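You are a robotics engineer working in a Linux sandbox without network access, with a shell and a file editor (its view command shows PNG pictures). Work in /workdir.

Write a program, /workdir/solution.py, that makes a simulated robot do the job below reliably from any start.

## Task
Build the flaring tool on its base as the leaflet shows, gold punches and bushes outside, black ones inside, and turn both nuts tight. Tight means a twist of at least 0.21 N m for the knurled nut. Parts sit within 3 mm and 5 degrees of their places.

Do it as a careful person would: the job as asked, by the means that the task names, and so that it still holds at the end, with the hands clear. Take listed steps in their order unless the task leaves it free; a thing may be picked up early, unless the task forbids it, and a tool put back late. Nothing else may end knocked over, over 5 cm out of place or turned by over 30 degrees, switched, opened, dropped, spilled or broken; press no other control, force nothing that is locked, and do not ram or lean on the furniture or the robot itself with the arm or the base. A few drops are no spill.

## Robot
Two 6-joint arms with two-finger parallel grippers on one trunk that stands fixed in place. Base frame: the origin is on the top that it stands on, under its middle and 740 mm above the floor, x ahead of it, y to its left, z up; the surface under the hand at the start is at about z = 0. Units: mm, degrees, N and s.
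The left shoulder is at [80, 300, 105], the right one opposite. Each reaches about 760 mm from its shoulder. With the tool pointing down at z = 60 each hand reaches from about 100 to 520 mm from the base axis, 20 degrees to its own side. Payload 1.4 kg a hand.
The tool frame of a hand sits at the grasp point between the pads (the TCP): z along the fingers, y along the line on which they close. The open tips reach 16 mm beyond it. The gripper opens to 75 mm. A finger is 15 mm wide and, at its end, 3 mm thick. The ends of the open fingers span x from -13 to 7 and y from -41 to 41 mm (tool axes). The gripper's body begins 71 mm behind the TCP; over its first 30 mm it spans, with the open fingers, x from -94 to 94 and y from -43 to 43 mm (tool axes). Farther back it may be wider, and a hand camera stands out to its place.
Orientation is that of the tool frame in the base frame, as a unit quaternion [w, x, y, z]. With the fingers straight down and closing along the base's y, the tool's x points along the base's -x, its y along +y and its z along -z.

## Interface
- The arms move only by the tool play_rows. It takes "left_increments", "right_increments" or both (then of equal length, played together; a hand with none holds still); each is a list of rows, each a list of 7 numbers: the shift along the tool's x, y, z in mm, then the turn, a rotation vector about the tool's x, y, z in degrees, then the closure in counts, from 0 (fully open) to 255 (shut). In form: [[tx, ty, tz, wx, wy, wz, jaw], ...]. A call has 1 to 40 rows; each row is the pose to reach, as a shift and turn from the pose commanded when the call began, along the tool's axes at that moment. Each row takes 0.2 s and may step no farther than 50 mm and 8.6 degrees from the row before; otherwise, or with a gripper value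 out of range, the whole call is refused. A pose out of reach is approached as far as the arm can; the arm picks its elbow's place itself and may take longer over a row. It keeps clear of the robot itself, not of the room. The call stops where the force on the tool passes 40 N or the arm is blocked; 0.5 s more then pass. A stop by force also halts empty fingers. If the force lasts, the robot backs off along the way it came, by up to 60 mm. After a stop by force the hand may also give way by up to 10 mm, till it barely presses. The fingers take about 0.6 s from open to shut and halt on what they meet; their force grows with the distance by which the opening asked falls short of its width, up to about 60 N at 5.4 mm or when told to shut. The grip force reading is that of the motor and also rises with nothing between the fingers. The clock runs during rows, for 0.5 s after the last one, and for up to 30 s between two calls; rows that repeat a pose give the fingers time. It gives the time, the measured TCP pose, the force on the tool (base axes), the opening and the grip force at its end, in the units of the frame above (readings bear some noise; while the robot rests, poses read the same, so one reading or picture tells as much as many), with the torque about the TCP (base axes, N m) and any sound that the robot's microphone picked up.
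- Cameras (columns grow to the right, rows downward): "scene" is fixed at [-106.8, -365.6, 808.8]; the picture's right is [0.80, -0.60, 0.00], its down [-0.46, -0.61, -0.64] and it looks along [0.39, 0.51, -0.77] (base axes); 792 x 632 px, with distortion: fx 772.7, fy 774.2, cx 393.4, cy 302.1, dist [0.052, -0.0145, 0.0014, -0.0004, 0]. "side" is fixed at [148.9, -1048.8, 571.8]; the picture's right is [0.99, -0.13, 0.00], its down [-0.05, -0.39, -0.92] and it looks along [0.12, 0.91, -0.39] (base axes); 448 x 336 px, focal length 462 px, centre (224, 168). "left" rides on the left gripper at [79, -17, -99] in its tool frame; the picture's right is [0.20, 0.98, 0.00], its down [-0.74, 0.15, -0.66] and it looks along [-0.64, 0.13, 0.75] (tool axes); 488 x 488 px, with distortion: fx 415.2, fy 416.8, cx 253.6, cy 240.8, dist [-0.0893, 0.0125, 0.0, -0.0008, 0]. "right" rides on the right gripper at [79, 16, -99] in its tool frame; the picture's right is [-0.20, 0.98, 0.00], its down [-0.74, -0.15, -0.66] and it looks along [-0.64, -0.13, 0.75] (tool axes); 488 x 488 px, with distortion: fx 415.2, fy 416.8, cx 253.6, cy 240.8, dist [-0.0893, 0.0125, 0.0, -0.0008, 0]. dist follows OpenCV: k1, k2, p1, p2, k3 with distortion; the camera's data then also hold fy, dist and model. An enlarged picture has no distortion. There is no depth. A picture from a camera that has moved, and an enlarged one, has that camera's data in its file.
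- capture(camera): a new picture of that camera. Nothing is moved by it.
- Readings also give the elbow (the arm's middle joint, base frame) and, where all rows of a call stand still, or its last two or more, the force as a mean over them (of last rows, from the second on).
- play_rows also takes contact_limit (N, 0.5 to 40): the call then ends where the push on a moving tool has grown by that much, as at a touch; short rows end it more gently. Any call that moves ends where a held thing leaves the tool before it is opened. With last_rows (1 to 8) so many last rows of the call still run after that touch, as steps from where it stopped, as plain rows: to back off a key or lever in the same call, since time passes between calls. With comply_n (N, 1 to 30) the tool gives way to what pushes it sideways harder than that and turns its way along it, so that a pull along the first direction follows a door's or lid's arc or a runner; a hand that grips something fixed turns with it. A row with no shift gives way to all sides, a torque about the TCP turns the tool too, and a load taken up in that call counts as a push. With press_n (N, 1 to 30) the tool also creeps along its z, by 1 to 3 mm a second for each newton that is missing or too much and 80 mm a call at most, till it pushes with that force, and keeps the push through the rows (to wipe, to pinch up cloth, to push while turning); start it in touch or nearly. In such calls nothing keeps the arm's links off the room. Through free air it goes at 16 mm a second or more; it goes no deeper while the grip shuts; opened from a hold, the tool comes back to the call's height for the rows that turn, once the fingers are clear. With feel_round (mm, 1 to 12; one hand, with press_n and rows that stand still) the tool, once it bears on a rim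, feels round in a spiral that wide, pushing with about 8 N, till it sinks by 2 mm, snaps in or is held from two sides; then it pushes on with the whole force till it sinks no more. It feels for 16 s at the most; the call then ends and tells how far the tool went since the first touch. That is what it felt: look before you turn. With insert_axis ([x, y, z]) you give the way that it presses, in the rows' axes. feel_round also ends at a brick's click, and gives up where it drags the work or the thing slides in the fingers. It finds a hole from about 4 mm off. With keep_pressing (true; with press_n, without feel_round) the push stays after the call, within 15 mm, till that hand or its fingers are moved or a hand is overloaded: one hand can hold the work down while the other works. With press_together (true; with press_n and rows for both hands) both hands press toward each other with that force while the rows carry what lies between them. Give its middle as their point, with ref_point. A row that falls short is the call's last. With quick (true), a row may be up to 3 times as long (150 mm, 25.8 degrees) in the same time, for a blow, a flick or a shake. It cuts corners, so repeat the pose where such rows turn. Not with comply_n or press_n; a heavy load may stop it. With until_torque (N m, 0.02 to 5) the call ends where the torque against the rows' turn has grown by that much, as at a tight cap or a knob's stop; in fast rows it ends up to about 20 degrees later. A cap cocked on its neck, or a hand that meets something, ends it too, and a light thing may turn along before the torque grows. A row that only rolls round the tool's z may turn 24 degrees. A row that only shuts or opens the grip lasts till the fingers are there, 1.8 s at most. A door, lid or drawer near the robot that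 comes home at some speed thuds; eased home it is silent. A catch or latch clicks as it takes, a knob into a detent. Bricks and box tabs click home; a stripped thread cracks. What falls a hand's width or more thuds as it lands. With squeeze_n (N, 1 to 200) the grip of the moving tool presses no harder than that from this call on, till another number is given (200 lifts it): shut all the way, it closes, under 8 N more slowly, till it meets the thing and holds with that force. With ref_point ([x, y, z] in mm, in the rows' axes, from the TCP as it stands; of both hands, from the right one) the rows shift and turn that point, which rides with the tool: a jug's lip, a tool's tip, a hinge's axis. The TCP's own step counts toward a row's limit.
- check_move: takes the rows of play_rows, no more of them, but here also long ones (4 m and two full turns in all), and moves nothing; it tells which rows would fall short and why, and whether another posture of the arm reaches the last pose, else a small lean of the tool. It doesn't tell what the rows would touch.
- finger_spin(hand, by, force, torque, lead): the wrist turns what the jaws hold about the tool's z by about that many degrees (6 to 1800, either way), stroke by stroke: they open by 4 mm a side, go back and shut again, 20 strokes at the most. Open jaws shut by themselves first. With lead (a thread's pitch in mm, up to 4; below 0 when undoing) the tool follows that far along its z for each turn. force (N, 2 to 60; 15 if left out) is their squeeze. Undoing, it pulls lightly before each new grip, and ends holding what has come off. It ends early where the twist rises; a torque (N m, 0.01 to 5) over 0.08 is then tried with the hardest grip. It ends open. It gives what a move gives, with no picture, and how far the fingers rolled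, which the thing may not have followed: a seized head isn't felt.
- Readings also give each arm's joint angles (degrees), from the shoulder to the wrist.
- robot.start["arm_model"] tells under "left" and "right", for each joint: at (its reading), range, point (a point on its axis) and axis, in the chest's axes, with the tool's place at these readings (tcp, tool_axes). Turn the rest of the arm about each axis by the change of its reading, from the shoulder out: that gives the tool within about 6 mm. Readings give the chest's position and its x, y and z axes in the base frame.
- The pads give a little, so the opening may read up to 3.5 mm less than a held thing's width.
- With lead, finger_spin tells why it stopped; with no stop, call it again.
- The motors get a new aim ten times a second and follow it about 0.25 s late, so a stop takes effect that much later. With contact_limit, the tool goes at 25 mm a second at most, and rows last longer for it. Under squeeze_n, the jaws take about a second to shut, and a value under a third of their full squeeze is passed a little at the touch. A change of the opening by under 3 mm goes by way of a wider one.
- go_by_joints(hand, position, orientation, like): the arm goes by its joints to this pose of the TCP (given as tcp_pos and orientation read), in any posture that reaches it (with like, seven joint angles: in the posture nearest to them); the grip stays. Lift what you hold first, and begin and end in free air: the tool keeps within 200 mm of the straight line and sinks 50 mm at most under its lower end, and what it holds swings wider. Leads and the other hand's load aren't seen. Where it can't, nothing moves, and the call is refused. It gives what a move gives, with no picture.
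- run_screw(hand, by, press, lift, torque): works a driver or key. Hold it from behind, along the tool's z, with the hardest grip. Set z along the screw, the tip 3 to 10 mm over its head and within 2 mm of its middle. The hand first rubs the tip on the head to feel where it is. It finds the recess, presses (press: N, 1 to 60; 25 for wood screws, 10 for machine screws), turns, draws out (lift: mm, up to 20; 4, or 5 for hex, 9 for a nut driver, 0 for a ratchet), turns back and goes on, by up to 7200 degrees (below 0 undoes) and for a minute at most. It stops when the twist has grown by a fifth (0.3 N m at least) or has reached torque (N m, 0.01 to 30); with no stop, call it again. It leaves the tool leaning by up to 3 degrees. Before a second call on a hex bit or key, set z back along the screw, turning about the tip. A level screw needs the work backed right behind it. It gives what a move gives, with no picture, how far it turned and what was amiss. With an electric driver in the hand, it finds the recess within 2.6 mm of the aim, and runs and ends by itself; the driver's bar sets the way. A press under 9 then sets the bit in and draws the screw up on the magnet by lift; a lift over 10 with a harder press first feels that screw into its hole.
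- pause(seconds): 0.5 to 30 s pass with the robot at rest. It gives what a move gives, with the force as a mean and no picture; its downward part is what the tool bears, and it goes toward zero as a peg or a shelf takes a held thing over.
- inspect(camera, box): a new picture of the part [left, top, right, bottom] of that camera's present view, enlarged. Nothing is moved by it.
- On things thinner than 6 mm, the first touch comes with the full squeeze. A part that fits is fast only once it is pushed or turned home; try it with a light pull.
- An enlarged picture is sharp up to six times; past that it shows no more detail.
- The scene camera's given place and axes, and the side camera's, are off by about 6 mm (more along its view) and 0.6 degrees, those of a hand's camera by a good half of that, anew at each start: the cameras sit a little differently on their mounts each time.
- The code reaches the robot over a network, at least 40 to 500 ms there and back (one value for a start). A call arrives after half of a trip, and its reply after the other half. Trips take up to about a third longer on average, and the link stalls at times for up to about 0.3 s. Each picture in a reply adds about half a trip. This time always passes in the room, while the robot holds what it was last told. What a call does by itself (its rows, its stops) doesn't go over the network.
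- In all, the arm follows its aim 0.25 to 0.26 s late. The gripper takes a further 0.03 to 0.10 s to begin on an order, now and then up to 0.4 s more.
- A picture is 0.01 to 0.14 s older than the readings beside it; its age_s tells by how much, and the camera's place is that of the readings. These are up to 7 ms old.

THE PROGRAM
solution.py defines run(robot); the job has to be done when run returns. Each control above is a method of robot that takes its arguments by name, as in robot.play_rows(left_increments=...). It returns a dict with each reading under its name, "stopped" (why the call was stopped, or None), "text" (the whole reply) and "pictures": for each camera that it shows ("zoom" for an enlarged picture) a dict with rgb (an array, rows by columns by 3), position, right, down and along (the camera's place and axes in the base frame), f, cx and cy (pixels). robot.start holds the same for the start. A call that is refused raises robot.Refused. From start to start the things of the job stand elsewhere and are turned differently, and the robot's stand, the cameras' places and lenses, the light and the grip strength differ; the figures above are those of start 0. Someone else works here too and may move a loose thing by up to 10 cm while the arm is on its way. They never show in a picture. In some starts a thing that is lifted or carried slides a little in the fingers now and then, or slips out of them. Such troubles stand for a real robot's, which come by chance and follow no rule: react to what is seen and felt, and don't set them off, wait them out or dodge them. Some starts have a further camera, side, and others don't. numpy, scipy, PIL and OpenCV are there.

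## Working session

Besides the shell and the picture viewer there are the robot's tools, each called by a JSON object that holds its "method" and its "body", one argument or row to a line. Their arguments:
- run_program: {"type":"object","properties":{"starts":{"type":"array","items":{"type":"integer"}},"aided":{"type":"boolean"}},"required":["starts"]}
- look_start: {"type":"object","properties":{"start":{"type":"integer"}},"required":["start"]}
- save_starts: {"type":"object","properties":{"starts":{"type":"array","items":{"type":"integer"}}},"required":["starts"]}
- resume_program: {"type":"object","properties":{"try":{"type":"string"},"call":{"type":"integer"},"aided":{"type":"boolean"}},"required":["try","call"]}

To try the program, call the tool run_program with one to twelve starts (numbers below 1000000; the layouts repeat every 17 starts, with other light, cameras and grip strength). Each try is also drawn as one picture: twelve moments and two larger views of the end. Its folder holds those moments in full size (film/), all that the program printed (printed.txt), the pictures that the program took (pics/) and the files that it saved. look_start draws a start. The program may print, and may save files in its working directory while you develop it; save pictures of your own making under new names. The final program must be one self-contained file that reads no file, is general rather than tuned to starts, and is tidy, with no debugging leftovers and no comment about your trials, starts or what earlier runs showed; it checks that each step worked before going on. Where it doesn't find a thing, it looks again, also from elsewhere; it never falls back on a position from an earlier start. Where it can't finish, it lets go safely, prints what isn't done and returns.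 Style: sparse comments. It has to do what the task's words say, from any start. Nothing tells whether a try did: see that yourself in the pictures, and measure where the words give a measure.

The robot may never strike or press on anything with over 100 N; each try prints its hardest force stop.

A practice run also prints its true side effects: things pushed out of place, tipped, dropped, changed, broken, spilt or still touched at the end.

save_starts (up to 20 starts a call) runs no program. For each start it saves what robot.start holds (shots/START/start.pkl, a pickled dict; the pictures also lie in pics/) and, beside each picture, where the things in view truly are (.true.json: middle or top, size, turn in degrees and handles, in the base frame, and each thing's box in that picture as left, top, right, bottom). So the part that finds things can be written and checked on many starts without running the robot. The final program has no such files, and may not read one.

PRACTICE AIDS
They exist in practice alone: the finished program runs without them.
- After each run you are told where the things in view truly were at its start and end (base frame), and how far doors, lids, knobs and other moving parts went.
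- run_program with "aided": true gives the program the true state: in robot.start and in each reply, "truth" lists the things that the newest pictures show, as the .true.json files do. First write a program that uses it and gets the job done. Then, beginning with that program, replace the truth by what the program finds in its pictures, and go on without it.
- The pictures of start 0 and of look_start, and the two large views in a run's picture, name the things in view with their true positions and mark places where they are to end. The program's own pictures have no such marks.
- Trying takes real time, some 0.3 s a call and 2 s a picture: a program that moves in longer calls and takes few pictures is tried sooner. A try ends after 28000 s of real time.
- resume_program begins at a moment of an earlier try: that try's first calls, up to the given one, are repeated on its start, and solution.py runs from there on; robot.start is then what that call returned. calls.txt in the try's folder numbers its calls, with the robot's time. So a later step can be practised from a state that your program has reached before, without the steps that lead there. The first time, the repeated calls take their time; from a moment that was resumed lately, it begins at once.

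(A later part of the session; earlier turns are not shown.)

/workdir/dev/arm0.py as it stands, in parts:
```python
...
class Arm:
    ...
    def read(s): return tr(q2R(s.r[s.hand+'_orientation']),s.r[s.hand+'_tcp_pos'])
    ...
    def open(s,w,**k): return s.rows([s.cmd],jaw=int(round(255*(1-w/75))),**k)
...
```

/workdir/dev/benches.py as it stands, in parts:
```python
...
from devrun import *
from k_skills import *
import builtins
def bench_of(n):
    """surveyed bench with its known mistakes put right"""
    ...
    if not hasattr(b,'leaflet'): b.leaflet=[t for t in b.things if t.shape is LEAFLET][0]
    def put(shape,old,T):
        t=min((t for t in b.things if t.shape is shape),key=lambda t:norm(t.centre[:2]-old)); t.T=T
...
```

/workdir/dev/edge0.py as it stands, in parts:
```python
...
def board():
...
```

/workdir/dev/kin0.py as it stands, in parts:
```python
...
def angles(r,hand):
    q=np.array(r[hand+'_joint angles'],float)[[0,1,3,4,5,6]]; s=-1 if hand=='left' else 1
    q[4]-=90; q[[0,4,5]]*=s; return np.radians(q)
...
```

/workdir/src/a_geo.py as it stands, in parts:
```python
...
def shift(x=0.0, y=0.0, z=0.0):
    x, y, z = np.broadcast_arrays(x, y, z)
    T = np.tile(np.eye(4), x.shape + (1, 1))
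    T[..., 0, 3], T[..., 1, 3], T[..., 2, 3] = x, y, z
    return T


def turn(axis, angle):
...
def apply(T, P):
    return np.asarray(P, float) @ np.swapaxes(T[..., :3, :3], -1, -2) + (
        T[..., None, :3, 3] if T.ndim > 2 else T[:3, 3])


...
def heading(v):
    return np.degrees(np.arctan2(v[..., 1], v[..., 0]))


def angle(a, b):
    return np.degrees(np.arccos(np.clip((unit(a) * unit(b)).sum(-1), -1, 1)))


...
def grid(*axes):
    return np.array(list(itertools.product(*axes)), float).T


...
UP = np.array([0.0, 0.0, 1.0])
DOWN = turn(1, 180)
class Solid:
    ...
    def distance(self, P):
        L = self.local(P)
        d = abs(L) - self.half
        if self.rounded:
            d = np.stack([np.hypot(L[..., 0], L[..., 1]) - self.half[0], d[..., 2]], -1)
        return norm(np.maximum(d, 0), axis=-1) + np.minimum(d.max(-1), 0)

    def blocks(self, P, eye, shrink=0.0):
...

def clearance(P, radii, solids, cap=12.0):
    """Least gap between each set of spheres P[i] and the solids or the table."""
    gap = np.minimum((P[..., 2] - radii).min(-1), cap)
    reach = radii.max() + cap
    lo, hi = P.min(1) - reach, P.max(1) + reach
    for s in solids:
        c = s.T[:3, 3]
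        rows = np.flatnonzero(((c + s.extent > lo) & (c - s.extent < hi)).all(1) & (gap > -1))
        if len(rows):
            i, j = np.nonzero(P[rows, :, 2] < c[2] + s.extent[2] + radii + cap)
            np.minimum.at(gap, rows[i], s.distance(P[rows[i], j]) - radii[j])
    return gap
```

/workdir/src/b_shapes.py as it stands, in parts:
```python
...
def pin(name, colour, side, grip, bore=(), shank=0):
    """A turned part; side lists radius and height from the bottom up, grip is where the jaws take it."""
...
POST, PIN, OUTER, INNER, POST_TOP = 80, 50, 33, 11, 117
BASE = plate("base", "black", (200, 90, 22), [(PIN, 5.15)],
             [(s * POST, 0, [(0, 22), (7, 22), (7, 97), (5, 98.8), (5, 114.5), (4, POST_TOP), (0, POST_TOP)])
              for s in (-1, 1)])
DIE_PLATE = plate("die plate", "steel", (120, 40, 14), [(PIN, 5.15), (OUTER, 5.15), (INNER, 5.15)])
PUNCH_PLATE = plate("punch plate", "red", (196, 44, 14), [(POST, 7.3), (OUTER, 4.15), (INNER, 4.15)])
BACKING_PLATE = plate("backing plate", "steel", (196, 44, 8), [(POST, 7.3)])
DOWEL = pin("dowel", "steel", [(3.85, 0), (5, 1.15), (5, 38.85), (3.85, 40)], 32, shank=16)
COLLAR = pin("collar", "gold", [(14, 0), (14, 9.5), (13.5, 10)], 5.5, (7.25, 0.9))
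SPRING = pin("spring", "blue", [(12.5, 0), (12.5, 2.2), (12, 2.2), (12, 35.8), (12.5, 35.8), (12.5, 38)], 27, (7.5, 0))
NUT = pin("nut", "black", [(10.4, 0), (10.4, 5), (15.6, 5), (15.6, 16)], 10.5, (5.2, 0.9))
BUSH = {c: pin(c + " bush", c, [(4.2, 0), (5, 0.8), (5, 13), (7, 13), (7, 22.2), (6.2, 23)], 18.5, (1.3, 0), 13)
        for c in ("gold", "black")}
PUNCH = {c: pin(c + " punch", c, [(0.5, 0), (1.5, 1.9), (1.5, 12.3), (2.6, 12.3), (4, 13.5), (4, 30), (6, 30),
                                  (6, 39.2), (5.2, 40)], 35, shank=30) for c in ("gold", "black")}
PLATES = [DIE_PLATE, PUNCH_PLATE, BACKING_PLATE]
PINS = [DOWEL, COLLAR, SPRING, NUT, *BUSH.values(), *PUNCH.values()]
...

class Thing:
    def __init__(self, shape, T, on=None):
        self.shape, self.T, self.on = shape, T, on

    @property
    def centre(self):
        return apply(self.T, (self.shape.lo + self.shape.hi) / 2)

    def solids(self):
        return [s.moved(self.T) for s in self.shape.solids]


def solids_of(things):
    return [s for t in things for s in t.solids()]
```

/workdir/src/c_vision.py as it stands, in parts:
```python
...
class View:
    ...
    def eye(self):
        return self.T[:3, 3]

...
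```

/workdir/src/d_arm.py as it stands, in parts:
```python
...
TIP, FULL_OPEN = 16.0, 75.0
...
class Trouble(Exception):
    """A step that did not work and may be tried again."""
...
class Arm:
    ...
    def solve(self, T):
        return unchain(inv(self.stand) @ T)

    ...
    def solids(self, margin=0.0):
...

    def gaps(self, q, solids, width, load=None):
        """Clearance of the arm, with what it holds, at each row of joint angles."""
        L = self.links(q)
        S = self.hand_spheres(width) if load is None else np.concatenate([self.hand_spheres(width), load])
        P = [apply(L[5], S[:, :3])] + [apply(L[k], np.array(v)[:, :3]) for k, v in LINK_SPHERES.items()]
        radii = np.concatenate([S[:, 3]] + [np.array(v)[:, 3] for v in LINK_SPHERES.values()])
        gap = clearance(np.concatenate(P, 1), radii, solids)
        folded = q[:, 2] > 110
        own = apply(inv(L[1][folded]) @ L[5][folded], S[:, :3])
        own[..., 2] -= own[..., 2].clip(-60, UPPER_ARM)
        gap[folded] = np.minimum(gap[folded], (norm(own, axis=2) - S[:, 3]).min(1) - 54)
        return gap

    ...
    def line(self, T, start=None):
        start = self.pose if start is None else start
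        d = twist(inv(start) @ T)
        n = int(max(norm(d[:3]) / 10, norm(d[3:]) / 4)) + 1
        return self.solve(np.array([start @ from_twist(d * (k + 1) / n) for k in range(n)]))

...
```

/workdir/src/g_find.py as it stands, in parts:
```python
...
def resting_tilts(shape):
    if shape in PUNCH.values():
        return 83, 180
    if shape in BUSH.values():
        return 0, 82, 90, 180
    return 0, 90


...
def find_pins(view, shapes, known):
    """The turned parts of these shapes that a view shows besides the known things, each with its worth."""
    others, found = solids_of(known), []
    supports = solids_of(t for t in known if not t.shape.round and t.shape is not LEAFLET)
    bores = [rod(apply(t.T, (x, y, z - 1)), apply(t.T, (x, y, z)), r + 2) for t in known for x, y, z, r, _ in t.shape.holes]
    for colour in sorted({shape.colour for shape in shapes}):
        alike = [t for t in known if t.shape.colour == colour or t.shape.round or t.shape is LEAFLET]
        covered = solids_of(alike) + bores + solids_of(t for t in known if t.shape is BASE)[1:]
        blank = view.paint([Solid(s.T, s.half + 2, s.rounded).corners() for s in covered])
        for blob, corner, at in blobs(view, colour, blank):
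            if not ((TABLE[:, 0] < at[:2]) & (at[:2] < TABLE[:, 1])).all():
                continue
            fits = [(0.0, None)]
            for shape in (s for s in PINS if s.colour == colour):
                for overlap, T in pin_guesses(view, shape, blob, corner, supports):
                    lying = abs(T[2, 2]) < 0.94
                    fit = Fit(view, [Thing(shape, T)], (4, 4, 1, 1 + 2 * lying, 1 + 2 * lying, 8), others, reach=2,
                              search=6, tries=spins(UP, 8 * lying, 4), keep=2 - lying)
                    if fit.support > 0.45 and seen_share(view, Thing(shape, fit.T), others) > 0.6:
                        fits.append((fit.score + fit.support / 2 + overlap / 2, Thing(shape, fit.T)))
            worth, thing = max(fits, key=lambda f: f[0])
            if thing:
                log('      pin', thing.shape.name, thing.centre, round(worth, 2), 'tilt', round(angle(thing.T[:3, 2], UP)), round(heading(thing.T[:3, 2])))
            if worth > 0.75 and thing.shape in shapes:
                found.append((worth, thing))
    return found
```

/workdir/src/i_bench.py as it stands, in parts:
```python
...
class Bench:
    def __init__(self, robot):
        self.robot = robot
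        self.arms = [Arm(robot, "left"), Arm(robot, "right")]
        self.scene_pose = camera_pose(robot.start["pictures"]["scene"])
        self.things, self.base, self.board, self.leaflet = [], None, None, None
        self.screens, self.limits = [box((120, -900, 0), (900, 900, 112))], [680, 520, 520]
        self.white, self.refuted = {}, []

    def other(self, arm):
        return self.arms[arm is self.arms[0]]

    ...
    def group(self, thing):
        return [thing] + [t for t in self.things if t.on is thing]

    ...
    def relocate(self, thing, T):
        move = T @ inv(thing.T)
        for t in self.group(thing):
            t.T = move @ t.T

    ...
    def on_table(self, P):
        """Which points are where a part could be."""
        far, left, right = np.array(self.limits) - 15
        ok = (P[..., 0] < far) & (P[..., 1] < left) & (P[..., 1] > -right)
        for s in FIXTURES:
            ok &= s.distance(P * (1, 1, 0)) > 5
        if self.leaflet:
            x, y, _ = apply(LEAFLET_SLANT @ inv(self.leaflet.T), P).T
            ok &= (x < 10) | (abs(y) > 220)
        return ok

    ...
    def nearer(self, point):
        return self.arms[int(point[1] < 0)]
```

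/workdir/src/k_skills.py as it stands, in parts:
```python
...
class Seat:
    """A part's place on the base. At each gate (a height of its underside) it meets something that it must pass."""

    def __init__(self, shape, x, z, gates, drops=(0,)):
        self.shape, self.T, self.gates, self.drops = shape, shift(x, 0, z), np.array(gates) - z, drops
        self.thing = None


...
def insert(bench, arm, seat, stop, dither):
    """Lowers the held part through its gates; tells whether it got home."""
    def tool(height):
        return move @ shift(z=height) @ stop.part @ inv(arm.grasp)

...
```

```bash
cd /workdir; mkdir -p old; cp src/k_skills.py old/k_skills_v1.py; git init -q 2>/dev/null; 
python3 - <<'E'
import re
def sub(f,a,b,n=1):
    s=open(f).read(); assert s.count(a)>=1,(f,a); open(f,'w').write(s.replace(a,b,n))
sub('src/a_geo.py','def clearance(P, radii, solids, cap=12.0):','def clearance(P, radii, solids, cap=12.0, floor=0.0):')
sub('src/a_geo.py','gap = np.minimum((P[..., 2] - radii).min(-1), cap)','gap = np.minimum((P[..., 2] - radii).min(-1) - floor, cap)')
sub('src/d_arm.py','def gaps(self, q, solids, width, load=None):','def gaps(self, q, solids, width, load=None, floor=0.0):')
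sub('src/d_arm.py','gap = clearance(np.concatenate(P, 1), radii, solids)','gap = clearance(np.concatenate(P, 1), radii, solids, floor=floor)')
sub('src/g_find.py','''        return 0, 82, 90, 180
    return 0, 90''','''        return 0, 82, 90, 180
    return (0, 90, 180) if shape is NUT else (0, 90)''')
sub('src/b_shapes.py','''PLATES = [''','''GUIDE = pin("guide post", "steel", [(7, 0), (7, 97)], 58)
PLATES = [''')
sub('src/b_shapes.py','''def solids_of(things):''','''def lies(shape, T):
    return shape.round and abs(T[2, 2]) < 0.94


def solids_of(things):''')
sub('src/g_find.py','lying = abs(T[2, 2]) < 0.94','lying = lies(shape, T)')
sub('src/i_bench.py','''        self.white, self.refuted = {}, []
''','''        self.white, self.refuted = {}, []
        self.rng, self.setbacks = np.random.default_rng(0), 0
''')
E
cat > src/h_plan.py <<'E'
from g_find import *


# ---------------------------------------------------------------- choosing holds

def holds(shape, upright=True):
    """Poses that a part may have in the tool frame, and a cost for each."""
    if shape.round:
        most = 70 if upright else 135
        lean, depth, offset, roll = grid(np.arange(-most, most + 1, 5), (3, 7, 11, 13), [0], [0])
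    else:
        lean, depth, offset, roll = grid(np.arange(-40, 41, 5), (7, 10.5, 13, 14.5), (-30, -15, 0, 15, 30),
                                         (-10, -5, 0, 5, 10))
    G = shift(z=depth) @ turn(1, lean) @ turn(0, roll) @ DOWN @ shift(-offset, 0, -shape.grip)
    return G, 0.4 * depth + 4 * np.maximum(depth - 12, 0) + 0.012 * offset ** 2 + 2.5 * abs(roll) + 0.05 * abs(lean)


def twins(shape, T):
    """Poses in which a part looks the same and the jaws could close on it about level."""
    if not shape.round:
        return T @ turn(2, [0, 180])
    if not lies(shape, T):
        return T @ turn(2, np.arange(0, 360, 15))
    out = T @ turn(2, heading(T[2, :2]) + (np.arange(-30, 31, 5) + [[0], [180]]).ravel())
    return np.concatenate([out, out @ shift(z=shape.hi[2]) @ DOWN]) if shape in (DOWEL, SPRING, COLLAR) else out


class Site:
    """The ways in which an arm can come straight down to a part at T, or set it there, with each hold.

    The way down starts rise above T. The jaws may open at any of the heights in drops, or close askew
    by any of the angles in skews, which swings the part into line.
    """

    def __init__(self, arm, shape, G, T, rise, solids, gape, drops=(0,), skews=(0,), screens=()):
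        self.arm, self.width, self.stops = arm, min(shape.width + gape, FULL_OPEN), {}
        self.solids = solids + Thing(shape, T).solids()
        poses = twins(shape, T)
        self.drop, skew, k = grid(drops, skews, range(len(poses)))
        grip = apply(poses[k.astype(int)], [(0, 0, shape.grip)])[:, 0].T
        self.poses = shift(*grip) @ turn(2, skew) @ shift(*-grip) @ poses[k.astype(int)]
        self.tool = self.poses @ inv(G)[:, None]
        self.rises = self.drop + (rise - self.drop) * np.array([0, 0.1, 0.25, 0.45, 0.7, 1])[:, None]
        slack = np.minimum(*[arm.slack(arm.solve(shift(z=z) @ self.tool)) for z in self.rises[[0, -1]]])
        tilt = angle(self.tool[..., :3, 2], -UP)
        roll = abs(90 - angle(self.tool[..., :3, 1], UP)) * shape.round
        eyes = (shift(z=rise) @ self.tool @ arm.mount)[..., :3, 3]
        blind = sum(s.blocks(T[:3, 3] + rise * UP, eyes, -4) for s in screens)
        low = (shift(z=self.drop) @ self.tool)[..., 2, :]
        tips = low[..., 3] + TIP * low[..., 2] - 5 * abs(low[..., 0]) - shape.width / 2 * abs(low[..., 1])
        cost = (40 / np.maximum(slack, 1) + 0.05 * tilt + 0.6 * roll + 0.5 * self.drop + 0.25 * abs(skew) + 8 * blind
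                + 0.3 * np.maximum(angle(eyes - T[:3, 3] - rise * UP, UP) - 65, 0) + 4 * np.maximum(0.5 - tips, 0))
        self.cost = np.where((slack > 1.5) & (tips > -1.5), cost, np.inf)

    def best(self, hold):
        if hold not in self.stops:
            self.stops[hold] = None
            order = np.argsort(self.cost[hold])
            for part in np.split(order[np.isfinite(self.cost[hold, order])], [4, 16]):
                for z in self.rises:
                    if len(part):
                        q = self.arm.solve(shift(z=z[part]) @ self.tool[hold, part])
                        gaps = self.arm.gaps(q, self.solids, self.width, floor=-4)
                        part = part[(gaps > 0.5) & (self.arm.slack(q) > 1)]
                if len(part):
                    self.stops[hold] = Stop(self, hold, part[0])
                    break
        return self.stops[hold]


class Stop:
    def __init__(self, site, hold, k):
        self.arm, self.cost, self.width, self.drop = site.arm, site.cost[hold, k], site.width, site.drop[k]
        self.part, self.tool, self.rise = site.poses[k], site.tool[hold, k], site.rises[-1, k]


def best_pair(sites, hold_cost):
    """The cheapest hold that serves one of these pairs of sites: its cost, and the stop at the first site."""
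    limit, best = np.inf, (np.inf, None)
    for pick, place in sites:
        bound = hold_cost + pick.cost.min(1) + place.cost.min(1)
        for hold in np.argsort(bound):
            if bound[hold] >= limit:
                break
            if pick.best(hold) and place.best(hold):
                cost = hold_cost[hold] + pick.best(hold).cost + place.best(hold).cost
                if cost < best[0]:
                    limit, best = cost - 2, (cost, pick.best(hold))
    return best
E
git mv -k src/k_skills.py src/k_moves.py 2>/dev/null; rm -f src/k_skills.py
cat > src/k_moves.py <<'E'
from j_survey import *


# ---------------------------------------------------------------- planning the moves

class Seat:
    """A part's place on the base. At each gate (a height of its underside) it meets something that it must pass."""

    def __init__(self, shape, x, z, gates, drops=(0,)):
        self.shape, self.T, self.gates, self.drops = shape, shift(x, 0, z), np.array(gates) - z, drops
        self.thing = None


def assembly_steps():
    def pair(shape, x, *rest):
        return [Seat(shape, s * x, *rest) for s in (-1, 1)]

    def four(shapes, *rest):
        return pair(shapes["black"], INNER, *rest) + pair(shapes["gold"], OUTER, *rest)

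    posts = (POST_TOP, 99)
    return [pair(DOWEL, PIN, 6, [22]), [Seat(DIE_PLATE, 0, 22, [46], (0, 4, 8))], four(BUSH, 23, [36], (0, 3, 6)),
            pair(COLLAR, POST, 22, posts, (0, 8, 20)), pair(SPRING, POST, 32, posts, (0, 10)),
            [Seat(PUNCH_PLATE, 0, 70, posts)], four(PUNCH, 54, [84, 72], (0, 3, 6, 10)),
            [Seat(BACKING_PLATE, 0, 94, posts)], pair(NUT, POST, NUT_START, [POST_TOP])]


NUT_START, NUT_END = 111, 102
PICK_RISE, HOVER, DEAR = 50, 10, 60


def pick_site(bench, arm, thing, G, T):
    room, centre = bench.room(thing), Thing(thing.shape, T).centre
    on_base = bench.base.solids()[0].distance(T[:3, 3] * (1, 1, 0)) < 1
    return Site(arm, thing.shape, G, T, max(PICK_RISE, on_base * (POST_TOP + HOVER - T[2, 3])), room, 12,
                skews=(0, -10, 10, -20, 20) if lies(thing.shape, T) else (0,),
                screens=[s for s in room if s.distance(centre) < 70])


def seat_site(bench, arm, thing, G, seat):
    return Site(arm, seat.shape, G, bench.base.T @ seat.T, seat.gates[0] + HOVER, bench.room(thing), 8, seat.drops,
                screens=bench.base.solids()[1:])


def spot_site(bench, arm, thing, G, T):
    return Site(arm, thing.shape, G, T, PICK_RISE, bench.room(thing), 12)


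def holds_for(bench, thing):
    """After a setback the costs are shaken, so that another hold gets its turn."""
    G, cost = holds(thing.shape, thing.T[2, 2] > 0.94)
    return G, cost + bench.rng.uniform(0, 5 * min(bench.setbacks, 4), len(cost))


def plan_direct(bench, thing, seat):
    G, cost = holds_for(bench, thing)
    return best_pair([(pick_site(bench, arm, thing, G, thing.T), seat_site(bench, arm, thing, G, seat))
                      for arm in bench.arms], cost)


def free_spots(bench, thing, arms, avoid=()):
    """Poses in which a part could rest on bare table within reach of these arms, the handiest first."""
    shape = thing.shape
    if not shape.round:
        stances = turn(2, np.arange(0, 180, 30))
    elif thing.T[2, 2] > 0.94 and shape not in PUNCH.values():
        stances = np.eye(4)[None]
    else:
        stances = turn(2, np.arange(0, 360, 30)) @ turn(1, min(t for t in resting_tilts(shape) if t))
    stances = shift(z=-apply(stances, shape.hull)[..., 2].min(1)) @ stances @ shift(z=-shape.grip)
    x, y = grid(np.arange(130, 520, 25), np.arange(-450, 451, 25))
    T = (shift(x, y)[:, None] @ stances).reshape(-1, 4, 4) @ shift(z=shape.grip)
    P = apply(T, shape.spheres[::3, :3])
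    gap = clearance(P, shape.spheres[::3, 3], bench.room(thing) + list(avoid), 70, -np.inf)
    cost = 70 - gap + bench.rng.uniform(0, 25, len(T))
    for arm in arms:
        cost += 0.3 * np.maximum(abs(norm(P.mean(1)[:, :2] - arm.axis[:2], axis=1) - 340) - 40, 0)
    order = np.argsort(cost)
    return T[order[((gap > 22) & bench.on_table(P).all(1))[order]]]


def plan_aside(bench, thing, seat=None, avoid=()):
    """A move to bare table; with a seat, to a place from which the part can then be fitted. Gives cost, stop, place."""
    G, cost = holds_for(bench, thing)
    firsts, found = {}, [(np.inf, None, None)]
    for arm in bench.arms:
        site = pick_site(bench, arm, thing, G, thing.T)
        usable = [hold for hold in np.argsort(cost + site.cost.min(1))[:150] if site.best(hold)][:60]
        if usable:
            firsts[arm] = G[usable], cost[usable], pick_site(bench, arm, thing, G[usable], thing.T)
    H, next_cost = holds(thing.shape)
    seats = {arm: seat_site(bench, arm, thing, H, seat) for arm in bench.arms} if seat else {}
    seats = {arm: site for arm, site in seats.items() if np.isfinite(site.cost).any()}
    tries = [zip(itertools.repeat((a, b)), free_spots(bench, thing, {a, b}, avoid)[:40])
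             for a in firsts for b in (seats if seat else [a])]
    for count, ((a, b), T) in enumerate(t for turn_of_all in zip(*tries) for t in turn_of_all):
        G, cost, site = firsts[a]
        first, stop = best_pair([(site, spot_site(bench, a, thing, G, T))], cost)
        if stop:
            second = best_pair([(pick_site(bench, b, thing, H, T), seats[b])], next_cost)[0] if seat else 0
            found.append((first + second, stop, T))
        if count > 8 and min(f[0] for f in found) < 45 + 2 * count:
            break
    return min(found, key=lambda f: f[0])


def plan_step(bench, seats):
    """The next move towards filling one of these seats: the part, the stop where it is picked and its goal."""
    jobs = [(thing, seat) for seat in seats for thing in bench.loose(seat.shape)]
    direct = []
    for thing, seat in jobs:
        direct.append((*plan_direct(bench, thing, seat), thing, seat))
        if direct[-1][0] < 25:
            break
    cost, stop, thing, goal = min(direct, key=lambda d: d[0])
    if cost < DEAR or (stop and thing.staged):
        return thing, stop, goal
    for part, seat in sorted(dict(jobs).items(), key=lambda job: job[0].staged):
        both, first, T = plan_aside(bench, part, seat)
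        if both < cost + 25:
            return part, first, T
    if stop:
        return thing, stop, goal
    crowd = sorted(((min(norm(t.centre - part.centre) for part, _ in jobs) - t.shape.hi[0], t) for t in bench.loose()),
                   key=lambda c: c[0] + 40 * c[1].staged)
    for gap, thing in crowd[:6]:
        _, stop, T = plan_aside(bench, thing, avoid=solids_of(part for part, _ in jobs))
        if stop:
            return thing, stop, T
    raise Trouble("no arm can take the %s" % seats[0].shape.name)


def awkwardness(bench, T):
    """How badly a base at T suits the arms: one must turn each nut, and the one by the parts block does most."""
    def strain(r):
        return np.maximum(r - 360, 0) + np.maximum(200 - r, 0)

    posts = apply(T, [(-POST, 0, 0), (POST, 0, 0)])[..., :2]
    main = bench.nearer(bench.board.centre)
    near, far = (norm(posts - arm.axis[:2], axis=-1) for arm in (main, bench.other(main)))
    return ((2 * np.minimum(strain(near), strain(far)) + 0.4 * strain(near - 20)).sum(-1)
            + 0.4 * np.maximum(far.mean(-1) - 440, 0))


def plan_drag(bench):
    """A pull on a post that brings the base nearer: the stop, the base's poses on the way and what is in the way."""
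    base, trail = bench.base, 122
    end, bearing, length = grid((0, 180), np.arange(-110, 111, 10), np.arange(30, 331, 20))
    s = length[:, None] * np.linspace(0, 1, 10)
    swing = bearing[:, None] - 2 * np.degrees(np.arctan(np.tan(np.radians(bearing[:, None] / 2)) * np.exp(-s / trail)))
    hitch = (base.T @ turn(2, end) @ shift(POST))[:, None]
    pulled = hitch @ turn(2, bearing[:, None]) @ shift(s) @ turn(2, -bearing[:, None])
    ways = np.concatenate([pulled @ turn(2, share * swing) for share in (0.6, 1)], 1) @ inv(hitch) @ base.T
    gain = awkwardness(bench, base.T) - awkwardness(bench, ways[:, [9, -1]]).mean(1) - 0.04 * length
    rim = BASE.spheres[(abs(BASE.spheres[:, :2]) > BASE.hi[:2] - 4).any(1)][::2]

    def gaps(T, solids):
        return clearance(apply(T, rim[:, :3]), rim[:, 3], solids, 50, -np.inf)

    loose = [t for t in bench.loose() if t.T[2, 3] < 20]
    fixed = bench.room(*bench.group(base), *loose)
    options = []
    for k in np.flatnonzero(gain > 15):
        room = gaps(ways[k], fixed)
        if room.min() > min(10, room[0] - 0.5):
            blockers = [t for t in loose if gaps(ways[k], t.solids()).min() < min(20, gaps(base.T[None], t.solids())[0] - 0.5)]
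            options.append((gain[k] - 0.6 * (50 - room[-1]) - 15 * len(blockers), k, blockers))
    G, cost = holds(GUIDE)
    G, cost = G[1::4], cost[1::4]
    for worth, k, blockers in sorted(options, key=lambda o: -o[0])[:40]:
        around = bench.room(*bench.group(base), *blockers)
        pulls = pulled[k] @ inv(hitch[k])
        sites = [Site(arm, GUIDE, G, hitch[k, 0], 75, around + base.solids(), 16) for arm in bench.arms]
        for site in sites:
            for pull in (pulls[5], pulls[-1], shift(z=75) @ pulls[-1]):
                site.cost += 15 / np.maximum(site.arm.slack(site.arm.solve(pull @ site.tool)), 1e-3)
        for total, site, hold in sorted(((cost[h] + site.cost[h].min(), site, h) for site in sites for h in range(len(G))),
                                        key=lambda c: c[0]):
            stop = total < DEAR and site.best(hold)
            if worth > 0 and stop and stop.cost < DEAR and all(
                    stop.arm.gaps(stop.arm.solve(shift(z=np.arange(0, 76, 25)) @ pulls[j % 10] @ stop.tool),
                                  around + Thing(BASE, ways[k, j]).solids(), stop.width).min() > 2 for j in (3, 6, 9, 16, 19)):
                return stop, pulls[-1], ways[k], blockers
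    return None
E
python3 - <<'E'
def sub(f,a,b,n=1):
    s=open(f).read(); assert s.count(a)>=1,(f,a); open(f,'w').write(s.replace(a,b,n))
sub('/workdir/src/b_shapes.py','''class Thing:
    def __init__(self, shape, T, on=None):
        self.shape, self.T, self.on = shape, T, on
''','''class Thing:
    staged = 0

    def __init__(self, shape, T, on=None):
        self.shape, self.T, self.on = shape, T, on
''')
sub('/workdir/dev/benches.py','from k_skills import *','from k_moves import *')
sub('/workdir/dev/benches.py',"    def put(","    b.rng,b.setbacks=np.random.default_rng(0),0\n    def put(")
E
cat > dev/t_plan.py <<'E'
from benches import *
def lean_of(stop):
    G=inv(stop.tool)@stop.part; return round(float(angle(G[:3,2],-UP)*np.sign(G[0,2])))
def pos(T): return '(%d,%d,%d)'%(T[0,3],T[1,3],heading(T[:2,0]))
def sim(b,out,parts=True):
    t0=time.time()
    for _ in range(8):
        if awkwardness(b,b.base.T)<30: break
        p=plan_drag(b)
        if not p: break
        stop,pull,ways,blockers=p
        if blockers:
            c,s,T=plan_aside(b,blockers[0],avoid=[Thing(BASE,w).solids()[0] for w in ways[::3]])
            out.append('clear %s %.0f'%(blockers[0].shape.name,c))
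            if not s: break
            blockers[0].T=T; continue
        a=awkwardness(b,b.base.T); old=b.base.T; b.relocate(b.base,ways[-1])
        out.append('drag %s lean %d %s>%s %.0f>%.0f'%(stop.arm.name[0],lean_of(stop),pos(old),pos(b.base.T),a,awkwardness(b,b.base.T)))
    out.append('awk %.0f t%.0f'%(awkwardness(b,b.base.T),time.time()-t0))
    if not parts: return
    for step in assembly_steps():
        for _ in range(14):
            seats=[s for s in step if not s.thing]
            if not seats: break
            t0=time.time(); thing,stop,goal=plan_step(b,seats)
            nm=''.join(w[:2] for w in thing.shape.name.split())
            if isinstance(goal,Seat):
                G=(inv(stop.tool)@stop.part)[None]; s2=seat_site(b,stop.arm,thing,G,goal).best(0)
                out.append('%s:%s%d/%.0f/%.0f%s'%(nm,stop.arm.name[0].upper(),lean_of(stop),stop.cost,s2.cost,'' if time.time()-t0<8 else ' t%.0f'%(time.time()-t0)))
                goal.thing=thing; thing.on=b.base; thing.T=b.base.T@goal.T
            else:
                out.append('[%s:%s%d/%.0f %s>%s t%.0f]'%(nm,stop.arm.name[0].upper(),lean_of(stop),stop.cost,pos(thing.T),pos(goal),time.time()-t0)); thing.T=goal; thing.on=None; thing.staged+=1
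        else: out.append('LOOP')
if __name__=='__main__':
    parts=sys.argv[1]=='all'
    for n in map(int,sys.argv[2:]):
        b=bench_of(n); out=[]
        for a in b.arms: a.read=a.rest.copy()
        try: sim(b,out,parts)
        except Trouble as e: out.append('FAIL %s'%e)
        print(n,' '.join(out),flush=True)
E
cd dev; export OMP_NUM_THREADS=1 OPENBLAS_NUM_THREADS=1; (python3 t_plan.py drag 0 1 2 3 4 5 6 7 8 > /tmp/p1.txt 2>&1 &  python3 t_plan.py drag 9 10 11 12 13 14 15 16 > /tmp/p2.txt 2>&1; wait); cat /tmp/p1.txt /tmp/p2.txt
```

```text
0 awk 16 t0
Traceback (most recent call last):
  File "/workdir/dev/t_plan.py", line 39, in <module>
    try: sim(b,out,parts)
         ~~~^^^^^^^^^^^^^
  File "/workdir/dev/t_plan.py", line 13, in sim
    c,s,T=plan_aside(b,blockers[0],avoid=[Thing(BASE,w).solids()[0] for w in ways[::3]])
          ~~~~~~~~~~^^^^^^^^^^^^^^^^^^^^^^^^^^^^^^^^^^^^^^^^^^^^^^^^^^^^^^^^^^^^^^^^^^^^
  File "/workdir/src/k_moves.py", line 94, in plan_aside
    tries = [zip(itertools.repeat((a, b)), free_spots(bench, thing, {a, b}, avoid)[:40])
                                           ~~~~~~~~~~^^^^^^^^^^^^^^^^^^^^^^^^^^^^^
  File "/workdir/src/k_moves.py", line 79, in free_spots
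    return T[order[((gap > 22) & bench.on_table(P).all(1))[order]]]
                                 ~~~~~~~~~~~~~~^^^
  File "/workdir/src/i_bench.py", line 79, in on_table
    ok &= (x < 10) | (abs(y) > 220)
ValueError: operands could not be broadcast together with shapes (3552,20) (20,3552) (3552,20) 
Traceback (most recent call last):
  File "/workdir/dev/t_plan.py", line 39, in <module>
    try: sim(b,out,parts)
         ~~~^^^^^^^^^^^^^
  File "/workdir/dev/t_plan.py", line 13, in sim
    c,s,T=plan_aside(b,blockers[0],avoid=[Thing(BASE,w).solids()[0] for w in ways[::3]])
          ~~~~~~~~~~^^^^^^^^^^^^^^^^^^^^^^^^^^^^^^^^^^^^^^^^^^^^^^^^^^^^^^^^^^^^^^^^^^^^
  File "/workdir/src/k_moves.py", line 94, in plan_aside
    tries = [zip(itertools.repeat((a, b)), free_spots(bench, thing, {a, b}, avoid)[:40])
                                           ~~~~~~~~~~^^^^^^^^^^^^^^^^^^^^^^^^^^^^^
  File "/workdir/src/k_moves.py", line 79, in free_spots
    return T[order[((gap > 22) & bench.on_table(P).all(1))[order]]]
                                 ~~~~~~~~~~~~~~^^^
  File "/workdir/src/i_bench.py", line 79, in on_table
    ok &= (x < 10) | (abs(y) > 220)
ValueError: operands could not be broadcast together with shapes (3552,20) (20,3552) (3552,20) 
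```

```bash
cd /workdir; cat > tools/sub.py <<'E'
def sub(f,a,b,n=1):
    f=f if f.startswith('/') else '/workdir/'+f
    s=open(f).read(); assert s.count(a)>=1,(f,a); open(f,'w').write(s.replace(a,b,n))
E
PYTHONPATH=tools python3 - <<'E'
from sub import sub
sub('src/i_bench.py','x, y, _ = apply(LEAFLET_SLANT @ inv(self.leaflet.T), P).T','x, y, _ = np.moveaxis(apply(LEAFLET_SLANT @ inv(self.leaflet.T), P), -1, 0)')
E
cat > tools/par.sh <<'E'
#!/bin/bash
# par.sh script mode ids... : runs on 2 cores
export OMP_NUM_THREADS=1 OPENBLAS_NUM_THREADS=1; s=$1; m=$2; shift 2; cd /workdir/dev
printf '%s\n' "$@" | xargs -P2 -I{} python3 $s $m {} 2>&1 | sort -n -s -k1,1
E
chmod +x tools/par.sh; time tools/par.sh t_plan.py drag $(seq 0 16)
```

```text
0 awk 16 t0
1 clear die plate 8 clear black punch 13 clear gold punch 12 drag r lean -20 (474,-115,59)>(202,-89,-13) 563>34 drag l lean -15 (202,-89,-13)>(171,-10,-61) 34>12 awk 12 t13
2 clear gold punch 12 drag l lean -25 (377,119,90)>(331,39,61) 149>18 awk 18 t3
3 clear punch plate 8 drag l lean -25 (433,155,74)>(252,17,31) 275>0 awk 0 t4
4 drag r lean -15 (430,-171,-2)>(195,-100,-19) 394>38 drag r lean -20 (195,-100,-19)>(192,-74,12) 38>20 awk 20 t0
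5 drag l lean -15 (272,43,176)>(208,29,-170) 69>0 awk 0 t0
6 drag r lean -20 (312,92,77)>(288,68,59) 31>0 awk 0 t0
7 clear gold punch 13 drag l lean -25 (457,50,97)>(200,86,179) 499>0 awk 0 t4
8 clear die plate 9 drag r lean -30 (494,-76,104)>(225,-29,178) 719>21 awk 21 t4
9 clear die plate 9 drag l lean -20 (391,208,93)>(215,20,39) 102>0 awk 0 t4
10 drag l lean -20 (359,113,49)>(289,67,34) 53>0 awk 0 t0
11 clear black punch 12 drag l lean -30 (478,-100,106)>(210,27,162) 615>27 awk 27 t4
12 clear dowel 5 drag l lean -25 (463,-45,102)>(215,51,166) 551>0 awk 0 t4
13 clear punch plate 8 clear black punch 14 drag r lean -25 (518,-135,93)>(286,-129,-5) 759>88 drag l lean -25 (286,-129,-5)>(193,11,-61) 88>7 awk 7 t5
14 awk 0 t0
15 clear punch plate 8 clear die plate 7 drag l lean -20 (454,166,-85)>(249,-3,-148) 358>14 awk 14 t7
16 awk 0 t0
real	0m33.061s
user	1m0.504s
sys	0m1.398s
```

```bash
cd /workdir; time tools/par.sh t_plan.py all $(seq 0 16)
```

```text
0 awk 16 t0 do:L5/3/3 do:L0/3/2 dipl:L-20/7/4 blbu:L0/3/2 blbu:L0/3/5 gobu:L-10/2/2 gobu:L0/3/4 co:L20/3/6 co:L-20/2/13 sp:L-25/2/3 sp:L-25/3/3 pupl:L-15/5/3 blpu:L60/5/10 gopu:L55/5/10 blpu:L-60/16/11 gopu:L65/14/12 bapl:R10/3/5 nu:L-25/2/3 nu:L-25/2/3
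Traceback (most recent call last):
  File "/workdir/dev/t_plan.py", line 39, in <module>
    try: sim(b,out,parts)
         ~~~^^^^^^^^^^^^^
  File "/workdir/dev/t_plan.py", line 29, in sim
    out.append('%s:%s%d/%.0f/%.0f%s'%(nm,stop.arm.name[0].upper(),lean_of(stop),stop.cost,s2.cost,'' if time.time()-t0<8 else ' t%.0f'%(time.time()-t0)))
                                                                                          ^^^^^^^
AttributeError: 'NoneType' object has no attribute 'cost'
2 clear gold punch 12 drag l lean -25 (377,119,90)>(331,39,61) 149>18 awk 18 t4 do:L0/3/3 do:L10/4/4 dipl:R-15/2/4 blbu:L0/3/3 blbu:L0/3/5 gobu:L0/3/4 gobu:L0/3/3 co:L20/3/8 co:L20/3/5 sp:L-25/2/3 sp:L-25/2/3 pupl:R-20/5/3 gopu:L45/10/7 gopu:L45/8/8 blpu:R35/20/6 [blpu:L-120/16 (632,434,55)>(155,0,-59) t2] blpu:R55/5/9 bapl:R-16/14/4 nu:L-25/2/3 nu:L-25/2/3
3 clear punch plate 8 drag l lean -25 (433,155,74)>(252,17,31) 275>0 awk 0 t5 do:L0/2/2 do:L0/2/2 dipl:R-10/2/4 blbu:L0/2/2 blbu:L0/2/4 gobu:L0/2/3 gobu:L0/2/3 co:L15/3/4 co:L15/3/4 sp:L-20/2/3 sp:L-20/2/3 pupl:R-10/3/4 blpu:R60/3/10 gopu:L50/8/10 blpu:L-50/11/9 gopu:L-70/9/15 bapl:R-15/3/3 nu:L-10/2/3 nu:L-10/3/4
4 drag r lean -15 (430,-171,-2)>(195,-100,-19) 394>38 drag r lean -20 (195,-100,-19)>(192,-74,12) 38>20 awk 20 t1 do:L15/4/3 do:L0/2/3 dipl:L-25/3/6 blbu:R0/4/2 blbu:L0/3/6 gobu:L0/3/4 gobu:L0/3/3 co:L15/3/11 co:L20/3/4 sp:L-20/2/3 sp:L-25/2/3 pupl:R-11/2/3 gopu:R60/4/10 gopu:L-50/8/9 blpu:L-75/4/17 blpu:R-50/13/8 bapl:R-5/2/3 nu:L-20/2/3 nu:L-25/2/3
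5 drag l lean -15 (272,43,176)>(208,29,-170) 69>0 awk 0 t0 do:L0/2/2 do:L-40/3/5 dipl:R-10/2/4 blbu:L0/2/2 blbu:L0/2/3 gobu:L0/2/3 gobu:L0/2/2 co:L15/3/5 co:L15/3/9 sp:L-20/2/3 sp:L-20/2/3 pupl:R-15/3/4 gopu:L-50/8/7 gopu:L55/5/16 blpu:R55/20/9 [blpu:L90/3 (141,108,-134)>(355,450,150) t11] blpu:L-50/6/9 bapl:R-15/4/4 nu:L-10/4/3 nu:L-10/3/3
6 drag r lean -20 (312,92,77)>(288,68,59) 31>0 awk 0 t0 do:L0/3/2 do:L0/4/2 dipl:R-15/4/4 blbu:L0/3/2 blbu:L0/3/4 gobu:L0/3/3 gobu:L0/3/2 co:L15/3/5 co:L15/3/4 sp:L-20/2/3 sp:L-20/2/3 pupl:R-20/3/3 blpu:L45/10/7 blpu:R55/5/11 gopu:R-65/4/12 gopu:R60/15/12 bapl:R-20/4/3 nu:L-10/2/4 nu:L-10/3/3
7 clear gold punch 13 drag l lean -25 (457,50,97)>(200,86,179) 499>0 awk 0 t5 do:L0/5/2 do:L0/2/2 dipl:R-10/3/4 blbu:L0/3/2 blbu:L0/3/4 gobu:L0/3/4 gobu:L0/3/4 co:L15/3/8 co:L15/4/8 sp:L-25/2/3 sp:L-25/2/3 pupl:R15/2/4 blpu:L60/4/10 gopu:L60/5/10 [blpu:L-100/8 (474,209,42)>(205,-50,0) t9] blpu:R-65/4/12 [gopu:L105/19 (157,379,-168)>(205,-50,0) t10] gopu:R-65/4/12 bapl:R15/4/4 nu:L-20/2/3 nu:L-25/2/3
8 clear die plate 9 drag r lean -30 (494,-76,104)>(225,-29,178) 719>21 awk 21 t6 do:L5/3/3 do:L0/3/2 dipl:L-10/2/5 blbu:L0/7/4 blbu:L-15/2/2 gobu:L-15/2/3 gobu:L-10/2/2 co:L-20/2/13 co:L-20/3/13 sp:L-30/3/3 sp:L-25/3/3 pupl:R15/2/4 blpu:L-50/7/9 gopu:L-70/5/15 gopu:R-70/5/16 blpu:L35/19/6 bapl:R15/3/4 nu:L-30/3/3 nu:L-25/3/3
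9 clear die plate 9 drag l lean -20 (391,208,93)>(215,20,39) 102>0 awk 0 t4 do:L5/5/3 do:L0/3/2 dipl:R-10/2/4 blbu:L0/3/4 blbu:L0/3/4 gobu:L0/3/4 gobu:L0/3/4 co:L15/3/9 co:L15/3/4 sp:L-20/2/3 sp:L-20/2/3 pupl:R-15/3/3 blpu:L-20/3/4 gopu:R40/12/5 gopu:L50/10/11 blpu:L-75/3/21 bapl:R-15/3/3 nu:L-10/3/4 nu:L-20/2/3
10 drag l lean -20 (359,113,49)>(289,67,34) 53>0 awk 0 t0 do:L0/2/2 do:L0/2/2 dipl:R-10/2/5 blbu:L0/2/2 blbu:L0/2/4 gobu:L0/2/2 gobu:L0/2/2 co:L15/3/4 co:L15/3/4 sp:L-20/2/3 sp:L-20/2/3 pupl:R-20/3/3 gopu:L50/9/9 gopu:L45/8/9 blpu:L-50/14/8 [blpu:L80/32 (537,425,124)>(130,-50,0) t4] blpu:R-60/7/11 bapl:R-18/5/3 nu:L-10/3/3 nu:L-20/2/3
11 clear black punch 12 drag l lean -30 (478,-100,106)>(210,27,162) 615>27 awk 27 t4 do:L0/2/2 do:L5/4/2 dipl:R-10/2/4 blbu:L0/2/2 blbu:L0/2/3 gobu:L0/2/6 gobu:L0/2/2 co:L-20/2/13 co:L0/3/16 sp:L-20/2/3 sp:L-20/2/3 pupl:R15/3/6 blpu:L50/11/7 blpu:L55/4/9 gopu:L-50/8/9 gopu:R-55/9/10 bapl:R0/3/6 nu:L-20/2/3 nu:L-10/3/3
12 clear dowel 5 drag l lean -25 (463,-45,102)>(215,51,166) 551>0 awk 0 t4 do:R0/2/2 do:L0/2/2 dipl:L-35/7/8 blbu:L-5/2/2 blbu:L0/2/3 gobu:L0/3/5 gobu:L0/2/3 co:L-20/2/13 co:L-15/2/13 sp:L-20/2/3 sp:L-20/2/3 pupl:R15/2/6 gopu:L60/4/10 blpu:L60/11/10 gopu:L-75/8/18 blpu:L-65/22/13 bapl:R10/3/6 nu:L-10/3/4 nu:L-10/3/3
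13 clear punch plate 8 clear black punch 14 drag r lean -25 (518,-135,93)>(286,-129,-5) 759>88 drag l lean -25 (286,-129,-5)>(193,11,-61) 88>7 awk 7 t5 do:L0/6/2 do:L-40/3/3 dipl:R-5/2/2 blbu:L0/3/2 blbu:L0/3/4 gobu:L0/2/3 gobu:L0/2/6 co:L20/4/7 co:L-20/2/13 sp:L-20/3/3 sp:L-25/2/3 pupl:R-15/3/4 gopu:L60/6/11 gopu:R35/13/8 blpu:L-75/3/17 [blpu:L-115/4 (490,31,27)>(355,-25,-59) t6] blpu:R-50/7/9 bapl:R-31/9/5 nu:L-20/3/3 nu:L-20/2/3
14 awk 0 t0 do:L0/2/2 do:L0/2/2 dipl:R-10/2/4 blbu:L0/2/3 blbu:L0/2/3 gobu:L0/2/2 gobu:L0/2/3 co:L15/3/8 co:L15/3/4 sp:L-20/2/3 sp:L-20/2/3 pupl:R-15/2/3 gopu:L-75/5/18 blpu:L-80/7/23 [blpu:L70/16 (625,371,-110)>(330,450,150) t5] blpu:L-50/6/9 [gopu:L85/7 (550,353,-73)>(355,450,150) t5] gopu:L-50/7/9 bapl:R-20/4/3 nu:L-10/3/3 nu:L-10/3/3
15 clear punch plate 8 clear die plate 7 drag l lean -20 (454,166,-85)>(249,-3,-148) 358>14 awk 14 t8 do:L0/2/2 do:L0/2/2 dipl:R-10/2/4 blbu:L10/7/7 gobu:L5/5/2 gobu:L0/3/2 [blbu:L20/15 (158,296,-5)>(155,50,0) t5] blbu:R-5/2/5 co:L20/3/5 co:L15/3/5 sp:L-20/2/3 sp:L-20/2/3 pupl:L0/2/12 blpu:L-50/8/9 blpu:R60/3/10 gopu:L-50/9/9 gopu:L-50/13/9 bapl:R-30/11/3 nu:L-10/2/4 nu:L-10/2/4
16 awk 0 t0 do:L-40/5/4 do:L0/2/2 dipl:R-10/2/4 blbu:L0/3/4 blbu:L0/3/4 gobu:L0/3/4 gobu:L0/3/2 co:L20/3/4 co:L15/4/10 sp:L-25/3/3 sp:L-25/3/3 pupl:R-25/4/3 blpu:L50/7/8 gopu:L-70/4/16 blpu:L-50/14/7 [gopu:L-100/3 (433,541,63)>(255,-75,-30) t3] gopu:R-60/5/11 bapl:R-25/5/4 nu:L-20/3/3 nu:L-25/3/3
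real	2m36.134s
user	4m52.813s
sys	0m9.767s
```

```bash
cd /workdir; PYTHONPATH=tools python3 - <<'E'
from sub import sub
sub('src/a_geo.py','gap = np.minimum((P[..., 2] - radii).min(-1) - floor, cap)','gap = np.minimum((P[..., 2] - radii - floor).min(-1), cap)')
sub('src/d_arm.py','''def gaps(self, q, solids, width, load=None, floor=0.0):
        """Clearance of the arm, with what it holds, at each row of joint angles."""''','''def gaps(self, q, solids, width, load=None, brush=0.0):
        """Clearance of the arm and its load at each row of joint angles; the fingertips may brush the table."""''')
sub('src/d_arm.py','gap = clearance(np.concatenate(P, 1), radii, solids, floor=floor)','gap = clearance(np.concatenate(P, 1), radii, solids, floor=-brush * (radii < 1.7))')
sub('src/h_plan.py','gaps = self.arm.gaps(q, self.solids, self.width, floor=-4)','gaps = self.arm.gaps(q, self.solids, self.width, brush=4)')
sub('src/h_plan.py','def best(self, hold):','def best(self, hold, need=0.5):')
sub('src/h_plan.py','(gaps > 0.5)','(gaps > need)')
sub('dev/t_plan.py',"s2=seat_site(b,stop.arm,thing,G,goal).best(0)","s2=seat_site(b,stop.arm,thing,G,goal).best(0)\n                if not s2: print(out,stop.arm.name,lean_of(stop),stop.cost,goal.shape.name,thing.shape.name)")
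E
tools/par.sh t_plan.py all 1
```

```text
['clear die plate 8', 'clear black punch 13', 'clear gold punch 12', 'drag r lean -20 (474,-115,59)>(202,-89,-13) 563>34', 'drag l lean -15 (202,-89,-13)>(171,-10,-61) 34>12', 'awk 12 t9', 'do:L0/2/2', 'do:L5/2/4', 'dipl:R-10/2/4', 'blbu:L0/3/2', 'blbu:L0/3/4', 'gobu:L0/2/3'] left 0 2.4003038503976155 gold bush gold bush
Traceback (most recent call last):
  File "/workdir/dev/t_plan.py", line 40, in <module>
    try: sim(b,out,parts)
         ~~~^^^^^^^^^^^^^
  File "/workdir/dev/t_plan.py", line 30, in sim
    out.append('%s:%s%d/%.0f/%.0f%s'%(nm,stop.arm.name[0].upper(),lean_of(stop),stop.cost,s2.cost,'' if time.time()-t0<8 else ' t%.0f'%(time.time()-t0)))
                                                                                          ^^^^^^^
AttributeError: 'NoneType' object has no attribute 'cost'
```

```bash
cd /workdir/dev; cat > /tmp/dbg.py <<'E'
import sys; sys.path.insert(0,'/workdir/dev')
import t_plan
from t_plan import *
b=bench_of(1)
for a in b.arms: a.read=a.rest.copy()
try: sim(b,[])
except AttributeError:
    f=sys.exc_info()[2].tb_next.tb_frame.f_locals
    stop,thing,goal,G=f['stop'],f['thing'],f['goal'],f['G']
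    H,c=holds(thing.shape); k=np.argmin(abs(H-G).sum((1,2))); print(k,abs(H[k]-G).max())
    for GG,h in ((H,k),(G,0)):
        s=seat_site(b,stop.arm,thing,GG,goal); r=s.best(h); print(r and r.cost)
        ok=np.isfinite(s.cost[h]); print(s.cost[h][ok],[stop.arm.gaps(stop.arm.solve(shift(z=z[ok])@s.tool[h,ok]),s.solids,s.width,brush=4).round(5) for z in s.rises[:1]])
E
python3 /tmp/dbg.py 2>&1 | tail -12
```

```text
['clear die plate 8', 'clear black punch 13', 'clear gold punch 12', 'drag r lean -20 (474,-115,59)>(202,-89,-13) 563>34', 'drag l lean -15 (202,-89,-13)>(171,-10,-61) 34>12', 'awk 12 t11', 'do:L0/2/2', 'do:L5/2/4', 'dipl:R-10/2/4', 'blbu:L0/3/2', 'blbu:L0/3/4', 'gobu:L0/2/3'] left 0 2.4003038503976155 gold bush gold bush
58 5.684341886080802e-14
5.668192210992626
[2.7 2.6 2.5 2.4 2.2 2.1 2.  4.  3.9 2.  2.1 2.2 2.4 2.5 2.6 2.7 4.2 4.1 4.  3.9 3.7 3.6 3.5 5.4 5.4 3.5 3.6 3.7 3.9 4.  4.1 4.2 5.7 5.6 5.5 5.4 5.2 5.1 5.  6.9 6.9 5.  5.1 5.2 5.4 5.5 5.6 5.7] [array([-5.5, -8.7, -7.5, -7.6, -1.6, -3.2, -2.1, -3.5, -2.6, -3.5, -2.1, -3.2, -1.6, -7.6, -7.5, -8.7, -2.5, -8.7, -6.7, -4.6, -1.6, -3.1, -3.1, -3.1, -2.6, -3.1, -3.1, -3.1, -1.6, -4.6, -6.7, -8.7,
        0.5, -8.7, -6.7, -4.2, -3.4, -2.7, -1.8, -2.6, -2.3, -2.6, -1.8, -2.7, -3.4, -4.2, -6.7, -8.7])]
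None
[2.7 2.6 2.5 2.4 2.2 2.1 2.  4.  3.9 2.  2.1 2.2 2.4 2.5 2.6 2.7 4.2 4.1 4.  3.9 3.7 3.6 3.5 5.4 5.4 3.5 3.6 3.7 3.9 4.  4.1 4.2 5.7 5.6 5.5 5.4 5.2 5.1 5.  6.9 6.9 5.  5.1 5.2 5.4 5.5 5.6 5.7] [array([-5.5, -8.7, -7.5, -7.6, -1.6, -3.2, -2.1, -3.5, -2.6, -3.5, -2.1, -3.2, -1.6, -7.6, -7.5, -8.7, -2.5, -8.7, -6.7, -4.6, -1.6, -3.1, -3.1, -3.1, -2.6, -3.1, -3.1, -3.1, -1.6, -4.6, -6.7, -8.7,
        0.5, -8.7, -6.7, -4.2, -3.4, -2.7, -1.8, -2.6, -2.3, -2.6, -1.8, -2.7, -3.4, -4.2, -6.7, -8.7])]
```

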